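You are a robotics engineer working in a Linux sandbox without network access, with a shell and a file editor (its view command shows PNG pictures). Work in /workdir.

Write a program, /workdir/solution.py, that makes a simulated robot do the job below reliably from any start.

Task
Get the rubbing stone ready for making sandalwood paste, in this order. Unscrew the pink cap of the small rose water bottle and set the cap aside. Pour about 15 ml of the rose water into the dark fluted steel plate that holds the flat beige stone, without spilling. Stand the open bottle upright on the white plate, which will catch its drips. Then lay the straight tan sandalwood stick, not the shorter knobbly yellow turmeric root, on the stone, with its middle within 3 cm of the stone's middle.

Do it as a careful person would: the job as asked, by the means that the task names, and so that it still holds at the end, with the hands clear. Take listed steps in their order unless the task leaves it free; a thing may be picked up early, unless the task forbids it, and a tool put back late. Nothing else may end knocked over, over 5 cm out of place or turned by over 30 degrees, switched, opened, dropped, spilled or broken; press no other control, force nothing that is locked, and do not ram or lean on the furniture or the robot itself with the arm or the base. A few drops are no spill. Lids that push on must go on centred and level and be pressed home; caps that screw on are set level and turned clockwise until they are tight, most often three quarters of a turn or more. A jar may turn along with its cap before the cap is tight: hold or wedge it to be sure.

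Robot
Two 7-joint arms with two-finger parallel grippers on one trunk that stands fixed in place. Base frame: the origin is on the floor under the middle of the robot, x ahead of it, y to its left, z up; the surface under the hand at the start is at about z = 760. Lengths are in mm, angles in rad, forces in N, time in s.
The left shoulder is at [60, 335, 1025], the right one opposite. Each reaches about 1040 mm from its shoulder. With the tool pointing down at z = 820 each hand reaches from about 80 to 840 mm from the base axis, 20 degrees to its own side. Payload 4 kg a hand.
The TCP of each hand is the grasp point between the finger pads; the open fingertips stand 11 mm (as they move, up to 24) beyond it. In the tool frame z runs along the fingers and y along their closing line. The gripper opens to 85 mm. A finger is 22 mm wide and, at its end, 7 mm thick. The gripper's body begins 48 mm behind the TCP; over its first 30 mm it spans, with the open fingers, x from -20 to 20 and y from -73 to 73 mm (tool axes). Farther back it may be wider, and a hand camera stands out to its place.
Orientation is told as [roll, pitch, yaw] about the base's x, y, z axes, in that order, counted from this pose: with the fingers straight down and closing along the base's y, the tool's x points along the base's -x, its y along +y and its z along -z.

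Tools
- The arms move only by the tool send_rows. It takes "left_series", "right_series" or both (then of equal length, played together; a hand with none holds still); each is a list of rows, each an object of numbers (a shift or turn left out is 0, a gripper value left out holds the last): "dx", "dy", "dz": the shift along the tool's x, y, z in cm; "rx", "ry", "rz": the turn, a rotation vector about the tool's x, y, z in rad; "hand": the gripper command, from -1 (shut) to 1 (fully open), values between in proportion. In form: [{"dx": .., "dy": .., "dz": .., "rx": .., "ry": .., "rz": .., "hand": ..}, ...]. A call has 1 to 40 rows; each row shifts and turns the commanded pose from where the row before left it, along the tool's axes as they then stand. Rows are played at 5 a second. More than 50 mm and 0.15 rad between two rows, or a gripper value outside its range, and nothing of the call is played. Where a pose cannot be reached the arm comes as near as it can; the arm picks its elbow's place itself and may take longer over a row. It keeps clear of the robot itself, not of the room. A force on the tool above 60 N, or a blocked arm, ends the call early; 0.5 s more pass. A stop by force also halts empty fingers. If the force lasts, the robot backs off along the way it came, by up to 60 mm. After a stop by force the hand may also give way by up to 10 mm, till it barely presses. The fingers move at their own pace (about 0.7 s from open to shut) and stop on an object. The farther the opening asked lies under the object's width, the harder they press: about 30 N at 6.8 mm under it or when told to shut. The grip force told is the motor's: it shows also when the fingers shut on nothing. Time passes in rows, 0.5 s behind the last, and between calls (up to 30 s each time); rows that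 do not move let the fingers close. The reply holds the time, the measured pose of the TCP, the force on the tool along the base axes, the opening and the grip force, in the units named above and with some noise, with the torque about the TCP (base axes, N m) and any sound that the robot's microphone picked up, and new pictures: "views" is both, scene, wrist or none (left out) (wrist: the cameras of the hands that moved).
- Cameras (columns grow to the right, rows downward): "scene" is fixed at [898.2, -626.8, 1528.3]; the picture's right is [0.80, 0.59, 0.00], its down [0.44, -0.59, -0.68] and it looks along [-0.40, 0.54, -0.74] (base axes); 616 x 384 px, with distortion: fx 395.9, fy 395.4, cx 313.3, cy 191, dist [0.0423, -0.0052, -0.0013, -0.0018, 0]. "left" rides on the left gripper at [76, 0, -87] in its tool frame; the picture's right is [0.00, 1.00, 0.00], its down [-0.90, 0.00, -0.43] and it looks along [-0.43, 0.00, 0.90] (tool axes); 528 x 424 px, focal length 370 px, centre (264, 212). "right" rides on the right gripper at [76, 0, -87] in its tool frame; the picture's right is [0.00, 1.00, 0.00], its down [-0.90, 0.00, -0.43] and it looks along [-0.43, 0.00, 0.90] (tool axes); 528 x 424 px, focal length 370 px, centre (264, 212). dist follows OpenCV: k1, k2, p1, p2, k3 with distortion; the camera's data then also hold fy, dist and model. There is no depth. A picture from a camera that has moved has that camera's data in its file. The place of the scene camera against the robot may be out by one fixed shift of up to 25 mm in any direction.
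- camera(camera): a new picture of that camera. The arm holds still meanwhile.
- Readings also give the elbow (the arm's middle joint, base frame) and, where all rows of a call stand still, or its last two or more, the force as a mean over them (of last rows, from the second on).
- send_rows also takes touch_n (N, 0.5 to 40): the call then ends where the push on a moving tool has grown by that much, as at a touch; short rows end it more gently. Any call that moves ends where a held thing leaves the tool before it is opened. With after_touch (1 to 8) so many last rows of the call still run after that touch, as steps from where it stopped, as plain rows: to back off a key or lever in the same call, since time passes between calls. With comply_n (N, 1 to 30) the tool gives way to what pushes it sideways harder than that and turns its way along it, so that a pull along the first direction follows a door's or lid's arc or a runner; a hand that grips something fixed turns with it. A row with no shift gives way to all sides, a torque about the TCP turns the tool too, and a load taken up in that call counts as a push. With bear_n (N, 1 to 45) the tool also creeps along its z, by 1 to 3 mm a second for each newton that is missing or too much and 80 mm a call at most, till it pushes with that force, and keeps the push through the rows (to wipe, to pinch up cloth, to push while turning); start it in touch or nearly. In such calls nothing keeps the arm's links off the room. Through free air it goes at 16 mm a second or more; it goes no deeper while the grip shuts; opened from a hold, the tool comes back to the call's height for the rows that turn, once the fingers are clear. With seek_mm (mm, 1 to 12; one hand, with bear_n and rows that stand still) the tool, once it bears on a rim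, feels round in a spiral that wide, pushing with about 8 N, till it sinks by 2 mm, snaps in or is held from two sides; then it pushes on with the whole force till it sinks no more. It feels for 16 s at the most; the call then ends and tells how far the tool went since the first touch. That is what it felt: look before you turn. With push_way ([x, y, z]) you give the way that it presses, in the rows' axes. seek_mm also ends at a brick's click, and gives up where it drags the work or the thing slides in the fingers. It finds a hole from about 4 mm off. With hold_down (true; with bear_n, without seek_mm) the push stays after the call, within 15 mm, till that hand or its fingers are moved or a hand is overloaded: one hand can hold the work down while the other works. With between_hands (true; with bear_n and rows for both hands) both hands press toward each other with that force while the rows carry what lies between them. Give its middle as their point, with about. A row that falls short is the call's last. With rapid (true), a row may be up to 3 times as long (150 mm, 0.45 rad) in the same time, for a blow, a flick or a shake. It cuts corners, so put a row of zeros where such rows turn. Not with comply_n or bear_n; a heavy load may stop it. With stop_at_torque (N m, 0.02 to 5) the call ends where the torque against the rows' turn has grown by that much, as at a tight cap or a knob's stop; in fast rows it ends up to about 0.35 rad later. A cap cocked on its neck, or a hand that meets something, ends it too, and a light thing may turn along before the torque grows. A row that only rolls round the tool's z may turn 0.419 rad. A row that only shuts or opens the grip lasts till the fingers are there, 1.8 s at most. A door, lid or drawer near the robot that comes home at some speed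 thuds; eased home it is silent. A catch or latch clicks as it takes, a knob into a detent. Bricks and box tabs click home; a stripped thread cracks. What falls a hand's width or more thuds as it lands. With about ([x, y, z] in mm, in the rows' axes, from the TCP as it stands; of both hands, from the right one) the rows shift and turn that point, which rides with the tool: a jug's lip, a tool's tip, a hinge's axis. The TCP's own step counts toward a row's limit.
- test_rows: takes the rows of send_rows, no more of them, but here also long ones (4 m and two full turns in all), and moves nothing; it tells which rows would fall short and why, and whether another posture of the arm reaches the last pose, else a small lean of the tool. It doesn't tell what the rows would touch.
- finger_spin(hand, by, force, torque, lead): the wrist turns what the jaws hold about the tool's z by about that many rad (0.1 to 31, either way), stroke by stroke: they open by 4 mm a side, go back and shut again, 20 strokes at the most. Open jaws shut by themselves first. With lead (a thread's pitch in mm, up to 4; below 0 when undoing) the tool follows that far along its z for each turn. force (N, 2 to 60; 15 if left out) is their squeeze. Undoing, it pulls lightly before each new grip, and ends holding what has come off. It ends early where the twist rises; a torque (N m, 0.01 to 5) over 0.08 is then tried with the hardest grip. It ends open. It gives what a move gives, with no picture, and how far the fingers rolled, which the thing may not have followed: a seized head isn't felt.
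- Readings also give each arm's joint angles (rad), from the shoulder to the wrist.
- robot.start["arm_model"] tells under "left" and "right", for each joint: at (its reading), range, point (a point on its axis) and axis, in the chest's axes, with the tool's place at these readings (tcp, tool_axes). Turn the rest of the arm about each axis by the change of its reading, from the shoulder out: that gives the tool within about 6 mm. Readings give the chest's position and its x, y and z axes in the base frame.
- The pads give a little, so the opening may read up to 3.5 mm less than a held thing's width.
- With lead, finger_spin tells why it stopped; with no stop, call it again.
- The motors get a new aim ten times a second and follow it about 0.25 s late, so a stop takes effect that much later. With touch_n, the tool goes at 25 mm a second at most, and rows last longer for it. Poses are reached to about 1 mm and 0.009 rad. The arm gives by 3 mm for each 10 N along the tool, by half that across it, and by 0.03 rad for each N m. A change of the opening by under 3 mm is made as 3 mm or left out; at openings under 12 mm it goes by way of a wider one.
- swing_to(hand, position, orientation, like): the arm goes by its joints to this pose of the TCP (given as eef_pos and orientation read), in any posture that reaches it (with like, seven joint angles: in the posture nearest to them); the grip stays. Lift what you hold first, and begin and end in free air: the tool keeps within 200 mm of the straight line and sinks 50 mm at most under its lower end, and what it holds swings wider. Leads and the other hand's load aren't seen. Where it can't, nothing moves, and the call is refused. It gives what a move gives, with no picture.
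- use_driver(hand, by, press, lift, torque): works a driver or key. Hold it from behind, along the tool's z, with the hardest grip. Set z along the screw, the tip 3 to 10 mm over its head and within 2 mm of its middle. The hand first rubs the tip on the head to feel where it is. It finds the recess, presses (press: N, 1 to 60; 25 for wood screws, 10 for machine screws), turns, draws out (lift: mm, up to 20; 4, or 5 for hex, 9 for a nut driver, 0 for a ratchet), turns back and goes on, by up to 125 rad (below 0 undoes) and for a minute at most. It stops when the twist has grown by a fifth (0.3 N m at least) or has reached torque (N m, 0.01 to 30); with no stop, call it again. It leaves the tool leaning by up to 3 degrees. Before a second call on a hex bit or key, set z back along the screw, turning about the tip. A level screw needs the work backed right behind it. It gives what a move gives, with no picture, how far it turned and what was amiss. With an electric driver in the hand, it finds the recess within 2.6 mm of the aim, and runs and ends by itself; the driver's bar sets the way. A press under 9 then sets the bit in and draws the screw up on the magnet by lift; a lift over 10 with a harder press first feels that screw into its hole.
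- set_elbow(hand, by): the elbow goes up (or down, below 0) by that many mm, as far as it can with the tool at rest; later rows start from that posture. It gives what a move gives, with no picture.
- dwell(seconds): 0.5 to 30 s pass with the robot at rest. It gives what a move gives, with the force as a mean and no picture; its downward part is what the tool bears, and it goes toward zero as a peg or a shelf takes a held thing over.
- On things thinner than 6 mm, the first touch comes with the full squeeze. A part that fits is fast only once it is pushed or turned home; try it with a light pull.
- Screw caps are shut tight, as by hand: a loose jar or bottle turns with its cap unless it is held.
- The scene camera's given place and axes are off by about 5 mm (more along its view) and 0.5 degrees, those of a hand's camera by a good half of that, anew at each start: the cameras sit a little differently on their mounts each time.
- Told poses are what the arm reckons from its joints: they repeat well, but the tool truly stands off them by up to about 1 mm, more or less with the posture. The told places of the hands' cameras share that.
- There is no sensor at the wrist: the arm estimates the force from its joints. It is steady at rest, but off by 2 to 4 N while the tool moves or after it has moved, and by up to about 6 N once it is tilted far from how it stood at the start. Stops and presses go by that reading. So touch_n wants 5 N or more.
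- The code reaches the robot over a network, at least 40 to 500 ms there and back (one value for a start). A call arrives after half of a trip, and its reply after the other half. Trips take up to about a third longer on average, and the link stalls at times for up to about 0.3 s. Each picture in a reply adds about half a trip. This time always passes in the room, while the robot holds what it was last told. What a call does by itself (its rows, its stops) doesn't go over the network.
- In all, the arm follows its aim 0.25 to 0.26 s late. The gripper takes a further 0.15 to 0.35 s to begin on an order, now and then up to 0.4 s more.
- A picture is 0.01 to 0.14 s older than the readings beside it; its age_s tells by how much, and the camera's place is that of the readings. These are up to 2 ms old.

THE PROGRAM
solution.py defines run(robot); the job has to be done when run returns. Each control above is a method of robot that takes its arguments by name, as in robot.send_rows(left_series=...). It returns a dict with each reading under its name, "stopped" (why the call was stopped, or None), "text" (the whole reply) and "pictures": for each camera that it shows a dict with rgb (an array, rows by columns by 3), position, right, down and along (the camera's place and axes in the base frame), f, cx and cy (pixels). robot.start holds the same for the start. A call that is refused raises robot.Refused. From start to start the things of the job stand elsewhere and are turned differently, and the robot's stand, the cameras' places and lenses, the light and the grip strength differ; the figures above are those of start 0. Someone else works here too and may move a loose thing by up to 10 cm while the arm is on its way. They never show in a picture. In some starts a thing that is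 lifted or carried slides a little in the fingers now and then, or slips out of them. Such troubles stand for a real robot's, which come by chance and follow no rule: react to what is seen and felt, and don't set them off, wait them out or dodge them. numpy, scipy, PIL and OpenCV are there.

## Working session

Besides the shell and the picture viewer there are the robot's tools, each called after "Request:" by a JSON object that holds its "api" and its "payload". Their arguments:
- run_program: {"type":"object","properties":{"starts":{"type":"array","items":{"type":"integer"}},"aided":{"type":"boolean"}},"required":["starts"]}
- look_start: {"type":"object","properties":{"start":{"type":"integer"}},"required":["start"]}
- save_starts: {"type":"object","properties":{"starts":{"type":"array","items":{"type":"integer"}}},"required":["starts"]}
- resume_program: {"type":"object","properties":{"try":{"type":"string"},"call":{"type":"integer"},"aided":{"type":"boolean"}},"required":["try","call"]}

Start 0 reads:
time: 0.0
left_eef_pos: [422.8, 179.8, 1066.3]
left_orientation: [0.0, 0.0, -0.002]
left_ft_force: [0.0, 0.0, 0.0]
left_torque: [0.0, 0.0, 0.0]
left_grip_width: 85.1
left_grip_force: 0.1
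left_joint angles: [0.024, 0.234, -0.468, 1.552, 0.106, 1.381, 2.642]
left_elbow: [155.1, 333.8, 1435.0]
right_eef_pos: [514.2, -175.2, 1042.2]
right_orientation: [0.0, 0.0, 0.0]
right_ft_force: [0.0, 0.0, 0.0]
right_torque: [0.0, 0.0, 0.0]
right_grip_width: 85.1
right_grip_force: 0.0
right_joint angles: [-0.131, 0.531, -0.787, 1.316, 0.37, 1.443, 2.51]
right_elbow: [266.0, -364.9, 1390.1]
chest position: [-0.1, -0.1, 1024.6]
chest axes: [[1.0, -0.0002, 0.0], [0.0002, 1.0, 0.0], [0.0, 0.0, 1.0]]
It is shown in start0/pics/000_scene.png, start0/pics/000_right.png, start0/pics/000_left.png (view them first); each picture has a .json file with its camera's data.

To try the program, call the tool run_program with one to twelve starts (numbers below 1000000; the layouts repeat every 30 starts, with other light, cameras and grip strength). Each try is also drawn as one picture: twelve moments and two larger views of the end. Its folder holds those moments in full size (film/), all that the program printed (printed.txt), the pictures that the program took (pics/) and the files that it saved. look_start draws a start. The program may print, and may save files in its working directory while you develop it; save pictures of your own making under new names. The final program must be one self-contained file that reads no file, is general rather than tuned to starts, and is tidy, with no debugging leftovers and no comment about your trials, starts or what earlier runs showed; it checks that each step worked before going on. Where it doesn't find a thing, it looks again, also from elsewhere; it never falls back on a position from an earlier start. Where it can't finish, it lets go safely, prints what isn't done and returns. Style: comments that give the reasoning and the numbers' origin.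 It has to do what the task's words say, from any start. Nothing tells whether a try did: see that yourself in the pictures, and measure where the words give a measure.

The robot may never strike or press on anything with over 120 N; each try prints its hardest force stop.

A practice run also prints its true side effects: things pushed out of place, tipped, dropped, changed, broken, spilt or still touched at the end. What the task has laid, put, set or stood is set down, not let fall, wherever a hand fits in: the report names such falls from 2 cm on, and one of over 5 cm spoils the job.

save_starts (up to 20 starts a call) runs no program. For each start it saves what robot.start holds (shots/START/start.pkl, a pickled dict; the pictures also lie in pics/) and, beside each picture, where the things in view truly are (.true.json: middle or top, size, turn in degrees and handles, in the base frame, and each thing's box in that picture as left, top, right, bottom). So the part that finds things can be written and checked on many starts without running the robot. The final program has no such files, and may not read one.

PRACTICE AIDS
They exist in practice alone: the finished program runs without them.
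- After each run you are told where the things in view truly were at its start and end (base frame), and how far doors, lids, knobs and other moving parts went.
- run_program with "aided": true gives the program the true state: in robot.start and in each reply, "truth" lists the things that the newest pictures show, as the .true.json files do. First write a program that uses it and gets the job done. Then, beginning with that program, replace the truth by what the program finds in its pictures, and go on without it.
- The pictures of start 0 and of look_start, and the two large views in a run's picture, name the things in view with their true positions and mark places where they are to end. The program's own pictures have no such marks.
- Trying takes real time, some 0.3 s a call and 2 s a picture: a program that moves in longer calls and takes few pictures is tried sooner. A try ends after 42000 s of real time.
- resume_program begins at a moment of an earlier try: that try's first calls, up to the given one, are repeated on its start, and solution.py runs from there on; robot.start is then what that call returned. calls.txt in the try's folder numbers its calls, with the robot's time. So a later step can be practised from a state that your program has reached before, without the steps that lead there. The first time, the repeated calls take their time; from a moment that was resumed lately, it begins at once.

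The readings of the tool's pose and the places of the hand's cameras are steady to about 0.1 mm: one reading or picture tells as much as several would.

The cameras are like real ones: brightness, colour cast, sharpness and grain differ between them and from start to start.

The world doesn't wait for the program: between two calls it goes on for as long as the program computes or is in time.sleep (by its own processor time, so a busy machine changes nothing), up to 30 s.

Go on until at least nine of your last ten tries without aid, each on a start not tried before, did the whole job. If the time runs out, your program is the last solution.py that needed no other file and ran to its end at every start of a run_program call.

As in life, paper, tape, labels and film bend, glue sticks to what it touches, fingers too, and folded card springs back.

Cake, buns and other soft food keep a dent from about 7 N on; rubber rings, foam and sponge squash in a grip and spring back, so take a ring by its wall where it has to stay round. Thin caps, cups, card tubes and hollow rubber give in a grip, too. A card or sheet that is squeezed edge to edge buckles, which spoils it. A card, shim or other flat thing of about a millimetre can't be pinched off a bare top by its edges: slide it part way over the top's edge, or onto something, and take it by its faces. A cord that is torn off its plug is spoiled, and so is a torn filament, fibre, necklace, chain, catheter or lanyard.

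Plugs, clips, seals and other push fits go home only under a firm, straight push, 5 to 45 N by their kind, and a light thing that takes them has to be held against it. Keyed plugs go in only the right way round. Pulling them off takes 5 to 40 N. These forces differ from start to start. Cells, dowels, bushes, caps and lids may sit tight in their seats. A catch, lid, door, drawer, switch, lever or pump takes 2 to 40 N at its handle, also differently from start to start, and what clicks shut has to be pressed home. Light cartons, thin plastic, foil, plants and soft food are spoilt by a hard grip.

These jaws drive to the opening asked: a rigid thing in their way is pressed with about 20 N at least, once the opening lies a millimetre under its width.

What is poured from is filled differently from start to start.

```bash
cd /workdir && ls -laR . | head -50 && cat start0/pics/*.json && python3 -c "import cv2, scipy, numpy, PIL; print(cv2.__version__, scipy.__version__, numpy.__version__, PIL.__version__)"; nproc; free -g
```

```text
.:
total 16
drwxr-xr-x  4 agent agent 4096 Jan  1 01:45 .
drwxr-xr-x 22 root  root  4096 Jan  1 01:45 ..
drwxr-xr-x  2 agent agent 4096 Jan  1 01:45 pics
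drwxr-xr-x  3 agent agent 4096 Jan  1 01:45 start0

./pics:
total 8
drwxr-xr-x 2 agent agent 4096 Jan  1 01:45 .
drwxr-xr-x 4 agent agent 4096 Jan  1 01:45 ..

./start0:
total 12
drwxr-xr-x 3 agent agent 4096 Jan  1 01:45 .
drwxr-xr-x 4 agent agent 4096 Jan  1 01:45 ..
drwxr-xr-x 2 agent agent 4096 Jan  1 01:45 pics

./start0/pics:
total 1008
drwxr-xr-x 2 agent agent   4096 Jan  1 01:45 .
drwxr-xr-x 3 agent agent   4096 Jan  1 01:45 ..
-rw-r--r-- 1 agent agent    193 Jan  1  1970 000_left.json
-rw-r--r-- 1 agent agent 338069 Jan  1  1970 000_left.png
-rw-r--r-- 1 agent agent    190 Jan  1  1970 000_right.json
-rw-r--r-- 1 agent agent 288886 Jan  1  1970 000_right.png
-rw-r--r-- 1 agent agent    276 Jan  1  1970 000_scene.json
-rw-r--r-- 1 agent agent 378489 Jan  1  1970 000_scene.png
{"position": [347.2, 179.6, 1153.4], "right": [0.0003, 1.0, 0.0008], "down": [0.9028, -0.0006, 0.4302], "along": [0.4302, 0.0007, -0.9028], "f": 370.0, "cx": 264.0, "cy": 212.0, "age_s": 0.022}{"position": [438.6, -174.5, 1128.4], "right": [0.0001, 1.0, 0.0006], "down": [0.9028, -0.0003, 0.43], "along": [0.43, 0.0004, -0.9028], "f": 370.0, "cx": 264.0, "cy": 212.0, "age_s": 0.033}{"position": [898.2, -626.8, 1528.3], "right": [0.8038, 0.5949, 0.0], "down": [0.4384, -0.5923, -0.6759], "along": [-0.4022, 0.5433, -0.7369], "f": 395.9, "cx": 313.3, "cy": 191.0, "fy": 395.4, "dist": [0.0423, -0.0052, -0.0013, -0.0018, 0], "model": "radial", "age_s": 0.025}4.12.0 1.16.1 2.3.5 12.3.0
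2
               total        used        free      shared  buff/cache   available
Mem:               3           0           3           0           0           3
Swap:              0           0           0
```

View /workdir/start0/pics/000_scene.png

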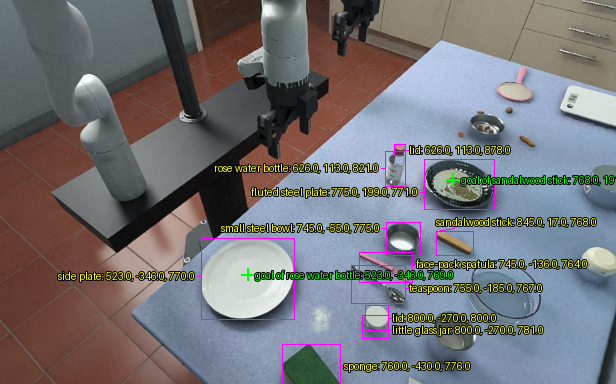

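View /workdir/start0/pics/000_right.png

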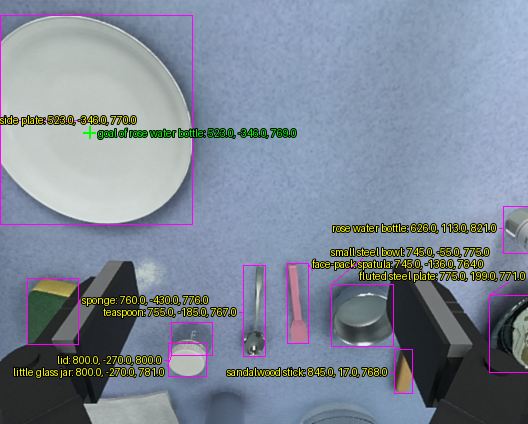

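View /workdir/start0/pics/000_left.png

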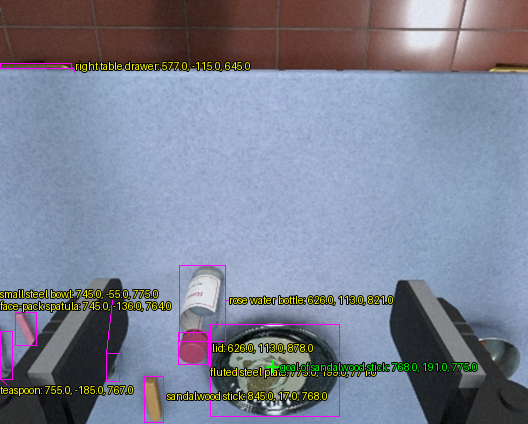

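Request:
{"api": "save_starts", "payload": {"starts": [0,1,2,3,4,5,6,7,8,9,10,11,12,13,14,15,16,17,18,19]}}

```text
shots/0: start.pkl, pics/000_scene.true.json, pics/000_right.true.json, pics/000_left.true.json
shots/1: start.pkl, pics/000_scene.true.json, pics/000_right.true.json, pics/000_left.true.json
shots/2: start.pkl, pics/000_scene.true.json, pics/000_right.true.json, pics/000_left.true.json
shots/3: start.pkl, pics/000_scene.true.json, pics/000_right.true.json, pics/000_left.true.json
shots/4: start.pkl, pics/000_scene.true.json, pics/000_right.true.json, pics/000_left.true.json
shots/5: start.pkl, pics/000_scene.true.json, pics/000_right.true.json, pics/000_left.true.json
shots/6: start.pkl, pics/000_scene.true.json, pics/000_right.true.json, pics/000_left.true.json
shots/7: start.pkl, pics/000_scene.true.json, pics/000_right.true.json, pics/000_left.true.json
shots/8: start.pkl, pics/000_scene.true.json, pics/000_right.true.json, pics/000_left.true.json
shots/9: start.pkl, pics/000_scene.true.json, pics/000_right.true.json, pics/000_left.true.json
shots/10: start.pkl, pics/000_scene.true.json, pics/000_right.true.json, pics/000_left.true.json
shots/11: start.pkl, pics/000_scene.true.json, pics/000_right.true.json, pics/000_left.true.json
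shots/12: start.pkl, pics/000_scene.true.json, pics/000_right.true.json, pics/000_left.true.json
shots/13: start.pkl, pics/000_scene.true.json, pics/000_right.true.json, pics/000_left.true.json
shots/14: start.pkl, pics/000_scene.true.json, pics/000_right.true.json, pics/000_left.true.json
shots/15: start.pkl, pics/000_scene.true.json, pics/000_right.true.json, pics/000_left.true.json
shots/16: start.pkl, pics/000_scene.true.json, pics/000_right.true.json, pics/000_left.true.json
shots/17: start.pkl, pics/000_scene.true.json, pics/000_right.true.json, pics/000_left.true.json
shots/18: start.pkl, pics/000_scene.true.json, pics/000_right.true.json, pics/000_left.true.json
shots/19: start.pkl, pics/000_scene.true.json, pics/000_right.true.json, pics/000_left.true.json
```

```bash
cd /workdir && ls -R shots/0 && python3 -c "
import json,pickle
for c in ['scene','left','right']:
    d=json.load(open(f'shots/0/pics/000_{c}.true.json'))
    print(c)
    for t in (d if isinstance(d,list) else d.items()): print('  ',t)
s=pickle.load(open('shots/0/start.pkl','rb'))
for k,v in s.items():
    if k=='pictures':
        for c,p in v.items(): print(c,{kk:(vv.shape if kk=='rgb' else vv) for kk,vv in p.items()})
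    else: print(k,repr(v))
"
```

```text
shots/0:
pics
start.pkl

shots/0/pics:
000_left.json
000_left.png
000_left.true.json
000_right.json
000_right.png
000_right.true.json
000_scene.json
000_scene.png
000_scene.true.json
scene
   ('time_s', 0.0)
   ('things', [{'name': 'rose water bottle', 'centre': [626.0, 113.0, 821.0], 'size': [42.0, 42.0, 123.0], 'yaw': -29.0, 'tilt': 0, 'foot_top_z': [760.0, 883.0], 'box': [385, 151, 405, 186]}, {'name': 'fluted steel plate', 'centre': [775.0, 199.0, 771.0], 'size': [181.0, 181.0, 22.0], 'yaw': -90.0, 'tilt': 0, 'foot_top_z': [760.0, 782.0], 'box': [424, 159, 494, 209]}, {'name': 'side plate', 'centre': [523.0, -346.0, 770.0], 'size': [200.0, 197.0, 20.0], 'yaw': 84.0, 'tilt': 0, 'foot_top_z': [760.0, 780.0], 'box': [201, 238, 294, 319]}, {'name': 'sandalwood stick', 'centre': [845.0, 17.0, 768.0], 'size': [85.0, 19.0, 17.0], 'yaw': 0.0, 'tilt': 0, 'foot_top_z': [760.0, 777.0], 'box': [436, 231, 473, 255]}, {'name': 'rubbing stone', 'top': [768.0, 191.0, 775.0], 'size': [80.0, 80.0], 'yaw': -90.0}, {'name': 'lid', 'centre': [626.0, 113.0, 878.0], 'size': [27.0, 27.0, 16.0], 'yaw': -29.0, 'tilt': 0, 'foot_top_z': [870.0, 886.0], 'box': [394, 144, 405, 155]}, {'name': 'face-pack spatula', 'centre': [745.0, -136.0, 764.0], 'size': [126.0, 23.0, 8.0], 'yaw': 7.0, 'tilt': 0, 'foot_top_z': [760.0, 768.0], 'box': [359, 252, 412, 282]}, {'name': 'small steel bowl', 'centre': [745.0, -55.0, 775.0], 'size': [80.0, 80.0, 31.0], 'yaw': -90.0, 'tilt': 0, 'foot_top_z': [760.0, 791.0], 'box': [386, 222, 420, 255]}, {'name': 'teaspoon', 'centre': [755.0, -185.0, 767.0], 'size': [140.0, 29.0, 14.0], 'yaw': -4.0, 'tilt': 0, 'foot_top_z': [760.0, 774.0], 'handles': [[736.0, -184.0, 767.0]], 'box': [351, 265, 405, 303]}, {'name': 'lid', 'centre': [800.0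, -270.0, 800.0], 'size': [44.0, 44.0, 12.0], 'yaw': -90.0, 'tilt': 0, 'foot_top_z': [794.0, 806.0], 'box': [365, 305, 388, 330]}, {'name': 'little glass jar', 'centre': [800.0, -270.0, 781.0], 'size': [52.0, 52.0, 43.0], 'yaw': -90.0, 'tilt': 0, 'foot_top_z': [760.0, 803.0], 'box': [362, 315, 388, 338]}, {'name': 'right table drawer', 'centre': [577.0, -115.0, 645.0], 'handles': [[385.0, -115.0, 663.0]], 'moves': 'slides', 'axis': [-1.0, 0.0, 0.0], 'now': 0.0, 'shut_open': [0.0, 300.0]}, {'name': 'sponge', 'centre': [760.0, -430.0, 776.0], 'corners': [[811.0, -413.0, 763.0], [724.0, -390.0, 763.0], [709.0, -447.0, 763.0], [795.0, -471.0, 789.0]], 'top_z': 792.0, 'box': [282, 344, 340, 385]}])
left
   ('time_s', 0.0)
   ('things', [{'name': 'rose water bottle', 'centre': [626.0, 113.0, 821.0], 'size': [42.0, 42.0, 123.0], 'yaw': -29.0, 'tilt': 0, 'foot_top_z': [760.0, 883.0], 'box': [179, 265, 225, 341]}, {'name': 'fluted steel plate', 'centre': [775.0, 199.0, 771.0], 'size': [181.0, 181.0, 22.0], 'yaw': -90.0, 'tilt': 0, 'foot_top_z': [760.0, 782.0], 'box': [210, 324, 339, 416]}, {'name': 'side plate', 'centre': [523.0, -346.0, 770.0], 'size': [200.0, 197.0, 20.0], 'yaw': 84.0, 'tilt': 0, 'foot_top_z': [760.0, 780.0]}, {'name': 'sandalwood stick', 'centre': [845.0, 17.0, 768.0], 'size': [85.0, 19.0, 17.0], 'yaw': 0.0, 'tilt': 0, 'foot_top_z': [760.0, 777.0], 'box': [144, 376, 163, 422]}, {'name': 'rubbing stone', 'top': [768.0, 191.0, 775.0], 'size': [80.0, 80.0], 'yaw': -90.0}, {'name': 'lid', 'centre': [626.0, 113.0, 878.0], 'size': [27.0, 27.0, 16.0], 'yaw': -29.0, 'tilt': 0, 'foot_top_z': [870.0, 886.0], 'box': [178, 332, 208, 364]}, {'name': 'face-pack spatula', 'centre': [745.0, -136.0, 764.0], 'size': [126.0, 23.0, 8.0], 'yaw': 7.0, 'tilt': 0, 'foot_top_z': [760.0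, 768.0], 'box': [15, 312, 36, 345]}, {'name': 'small steel bowl', 'centre': [745.0, -55.0, 775.0], 'size': [80.0, 80.0, 31.0], 'yaw': -90.0, 'tilt': 0, 'foot_top_z': [760.0, 791.0], 'box': [106, 353, 119, 381]}, {'name': 'teaspoon', 'centre': [755.0, -185.0, 767.0], 'size': [140.0, 29.0, 14.0], 'yaw': -4.0, 'tilt': 0, 'foot_top_z': [760.0, 774.0], 'handles': [[736.0, -184.0, 767.0]], 'box': [0, 331, 12, 379]}, {'name': 'lid', 'centre': [800.0, -270.0, 800.0], 'size': [44.0, 44.0, 12.0], 'yaw': -90.0, 'tilt': 0, 'foot_top_z': [794.0, 806.0]}, {'name': 'little glass jar', 'centre': [800.0, -270.0, 781.0], 'size': [52.0, 52.0, 43.0], 'yaw': -90.0, 'tilt': 0, 'foot_top_z': [760.0, 803.0]}, {'name': 'right table drawer', 'centre': [577.0, -115.0, 645.0], 'handles': [[385.0, -115.0, 663.0]], 'moves': 'slides', 'axis': [-1.0, 0.0, 0.0], 'now': 0.0, 'shut_open': [0.0, 300.0], 'box': [0, 63, 71, 68]}, {'name': 'sponge', 'centre': [760.0, -430.0, 776.0], 'corners': [[811.0, -413.0, 763.0], [724.0, -390.0, 763.0], [709.0, -447.0, 763.0], [795.0, -471.0, 789.0]], 'top_z': 792.0}])
right
   ('time_s', 0.0)
   ('things', [{'name': 'rose water bottle', 'centre': [626.0, 113.0, 821.0], 'size': [42.0, 42.0, 123.0], 'yaw': -29.0, 'tilt': 0, 'foot_top_z': [760.0, 883.0], 'box': [503, 206, 528, 253]}, {'name': 'fluted steel plate', 'centre': [775.0, 199.0, 771.0], 'size': [181.0, 181.0, 22.0], 'yaw': -90.0, 'tilt': 0, 'foot_top_z': [760.0, 782.0], 'box': [489, 295, 528, 372]}, {'name': 'side plate', 'centre': [523.0, -346.0, 770.0], 'size': [200.0, 197.0, 20.0], 'yaw': 84.0, 'tilt': 0, 'foot_top_z': [760.0, 780.0], 'box': [0, 15, 192, 224]}, {'name': 'sandalwood stick', 'centre': [845.0, 17.0, 768.0], 'size': [85.0, 19.0, 17.0], 'yaw': 0.0, 'tilt': 0, 'foot_top_z': [760.0, 777.0], 'box': [394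, 349, 412, 393]}, {'name': 'rubbing stone', 'top': [768.0, 191.0, 775.0], 'size': [80.0, 80.0], 'yaw': -90.0}, {'name': 'lid', 'centre': [626.0, 113.0, 878.0], 'size': [27.0, 27.0, 16.0], 'yaw': -29.0, 'tilt': 0, 'foot_top_z': [870.0, 886.0]}, {'name': 'face-pack spatula', 'centre': [745.0, -136.0, 764.0], 'size': [126.0, 23.0, 8.0], 'yaw': 7.0, 'tilt': 0, 'foot_top_z': [760.0, 768.0], 'box': [287, 263, 308, 343]}, {'name': 'small steel bowl', 'centre': [745.0, -55.0, 775.0], 'size': [80.0, 80.0, 31.0], 'yaw': -90.0, 'tilt': 0, 'foot_top_z': [760.0, 791.0], 'box': [331, 284, 393, 346]}, {'name': 'teaspoon', 'centre': [755.0, -185.0, 767.0], 'size': [140.0, 29.0, 14.0], 'yaw': -4.0, 'tilt': 0, 'foot_top_z': [760.0, 774.0], 'handles': [[736.0, -184.0, 767.0]], 'box': [243, 265, 265, 356]}, {'name': 'lid', 'centre': [800.0, -270.0, 800.0], 'size': [44.0, 44.0, 12.0], 'yaw': -90.0, 'tilt': 0, 'foot_top_z': [794.0, 806.0], 'box': [168, 343, 206, 376]}, {'name': 'little glass jar', 'centre': [800.0, -270.0, 781.0], 'size': [52.0, 52.0, 43.0], 'yaw': -90.0, 'tilt': 0, 'foot_top_z': [760.0, 803.0], 'box': [171, 322, 212, 355]}, {'name': 'right table drawer', 'centre': [577.0, -115.0, 645.0], 'handles': [[385.0, -115.0, 663.0]], 'moves': 'slides', 'axis': [-1.0, 0.0, 0.0], 'now': 0.0, 'shut_open': [0.0, 300.0]}, {'name': 'sponge', 'centre': [760.0, -430.0, 776.0], 'corners': [[811.0, -413.0, 763.0], [724.0, -390.0, 763.0], [709.0, -447.0, 763.0], [795.0, -471.0, 789.0]], 'top_z': 792.0, 'box': [27, 278, 78, 344]}])
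stopped None
text 'time: 0.0\nleft_eef_pos: [422.8, 179.8, 1066.3]\nleft_orientation: [0.0, 0.0, -0.002]\nleft_ft_force: [0.0, 0.0, 0.0]\nleft_torque: [0.0, 0.0, 0.0]\nleft_grip_width: 85.1\nleft_grip_force: 0.1\nleft_joint angles: [0.024, 0.234, -0.468, 1.552, 0.106, 1.381, 2.642]\nleft_elbow: [155.1, 333.8, 1435.0]\nright_eef_pos: [514.2, -175.2, 1042.2]\nright_orientation: [0.0, 0.0, 0.0]\nright_ft_force: [0.0, 0.0, 0.0]\nright_torque: [0.0, 0.0, 0.0]\nright_grip_width: 85.1\nright_grip_force: 0.0\nright_joint angles: [-0.131, 0.531, -0.787, 1.316, 0.37, 1.443, 2.51]\nright_elbow: [266.0, -364.9, 1390.1]\nchest position: [-0.1, -0.1, 1024.6]\nchest axes: [[1.0, -0.0002, 0.0], [0.0002, 1.0, 0.0], [0.0, 0.0, 1.0]]'
time 0.0
left_eef_pos [422.8, 179.8, 1066.3]
left_orientation [0.0, 0.0, -0.002]
left_ft_force [0.0, 0.0, 0.0]
left_torque [0.0, 0.0, 0.0]
left_grip_width 85.1
left_grip_force 0.1
left_joint angles [0.024, 0.234, -0.468, 1.552, 0.106, 1.381, 2.642]
left_elbow [155.1, 333.8, 1435.0]
right_eef_pos [514.2, -175.2, 1042.2]
right_orientation [0.0, 0.0, 0.0]
right_ft_force [0.0, 0.0, 0.0]
right_torque [0.0, 0.0, 0.0]
right_grip_width 85.1
right_grip_force 0.0
right_joint angles [-0.131, 0.531, -0.787, 1.316, 0.37, 1.443, 2.51]
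right_elbow [266.0, -364.9, 1390.1]
chest position [-0.1, -0.1, 1024.6]
chest axes [[1.0, -0.0002, 0.0], [0.0002, 1.0, 0.0], [0.0, 0.0, 1.0]]
scene {'position': array([ 898.2, -626.8, 1528.3]), 'right': array([0.8038, 0.5949, 0.    ]), 'down': array([ 0.4384, -0.5923, -0.6759]), 'along': array([-0.4022,  0.5433, -0.7369]), 'f': 395.9, 'cx': 313.3, 'cy': 191.0, 'fy': 395.4, 'dist': array([ 0.0423, -0.0052, -0.0013, -0.0018,  0.    ]), 'model': 'radial', 'age_s': 0.025, 'rgb': (384, 616, 3)}
right {'position': array([ 438.6, -174.5, 1128.4]), 'right': array([1.e-04, 1.e+00, 6.e-04]), 'down': array([ 9.028e-01, -3.000e-04,  4.300e-01]), 'along': array([ 4.300e-01,  4.000e-04, -9.028e-01]), 'f': 370.0, 'cx': 264.0, 'cy': 212.0, 'age_s': 0.033, 'rgb': (424, 528, 3)}
left {'position': array([ 347.2,  179.6, 1153.4]), 'right': array([3.e-04, 1.e+00, 8.e-04]), 'down': array([ 9.028e-01, -6.000e-04,  4.302e-01]), 'along': array([ 4.302e-01,  7.000e-04, -9.028e-01]), 'f': 370.0, 'cx': 264.0, 'cy': 212.0, 'age_s': 0.022, 'rgb': (424, 528, 3)}
arm_model {'left': {'at': [0.02374, 0.23457, -0.4674, 1.5516, 0.10681, 1.38108, 2.64208], 'range': [[-3.05433, 3.05433], [-2.19911, 2.19911], [-3.05433, 3.05433], [0.03491, 2.53073], [-3.05433, 3.05433], [-2.04204, 2.04204], [-3.05433, 3.05433]], 'point': [[60.0, 330.0, -128.4], [60.1, 335.4, 0.0], [109.2, 340.6, 204.6], [155.1, 333.8, 409.9], [331.8, 230.0, 371.2], [423.0, 180.0, 351.2], [422.9, 179.8, 183.8]], 'axis': [[0.0, 0.0, -1.0], [0.0237, 0.9997, 0.0], [0.2324, -0.0055, 0.9726], [0.4592, 0.8821, -0.1047], [0.8617, -0.471, -0.1888], [0.4796, 0.8775, -0.0001], [-0.0003, 0.0, -1.0]], 'slides': [False, False, False, False, False, False, False], 'tcp': [422.9, 179.8, 41.7], 'tool_axes': [[-1.0, 0.0007, 0.0003], [0.0007, 1.0, 0.0], [-0.0003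, 0.0, -1.0]]}, 'right': {'at': [-0.13125, 0.53093, -0.78732, 1.31563, 0.37018, 1.44269, 2.50909], 'range': [[-3.05433, 3.05433], [-2.19911, 2.19911], [-3.05433, 3.05433], [0.03491, 2.53073], [-3.05433, 3.05433], [-2.04204, 2.04204], [-3.05433, 3.05433]], 'point': [[60.0, -330.0, -128.4], [59.3, -335.3, 0.0], [164.1, -355.6, 181.4], [266.4, -364.6, 365.1], [429.9, -237.5, 340.7], [514.6, -175.3, 327.1], [514.4, -175.2, 159.7]], 'axis': [[0.0, 0.0, 1.0], [0.1308, 0.9914, 0.0], [-0.502, 0.0662, -0.8623], [-0.5134, 0.7796, 0.3587], [-0.8002, -0.5859, 0.1282], [-0.5908, 0.8068, -0.0001], [0.0004, 0.0003, 1.0]], 'slides': [False, False, False, False, False, False, False], 'tcp': [514.4, -175.2, 17.6], 'tool_axes': [[-1.0, 0.0004, 0.0004], [0.0004, 1.0, -0.0003], [-0.0004, -0.0003, -1.0]]}}
```

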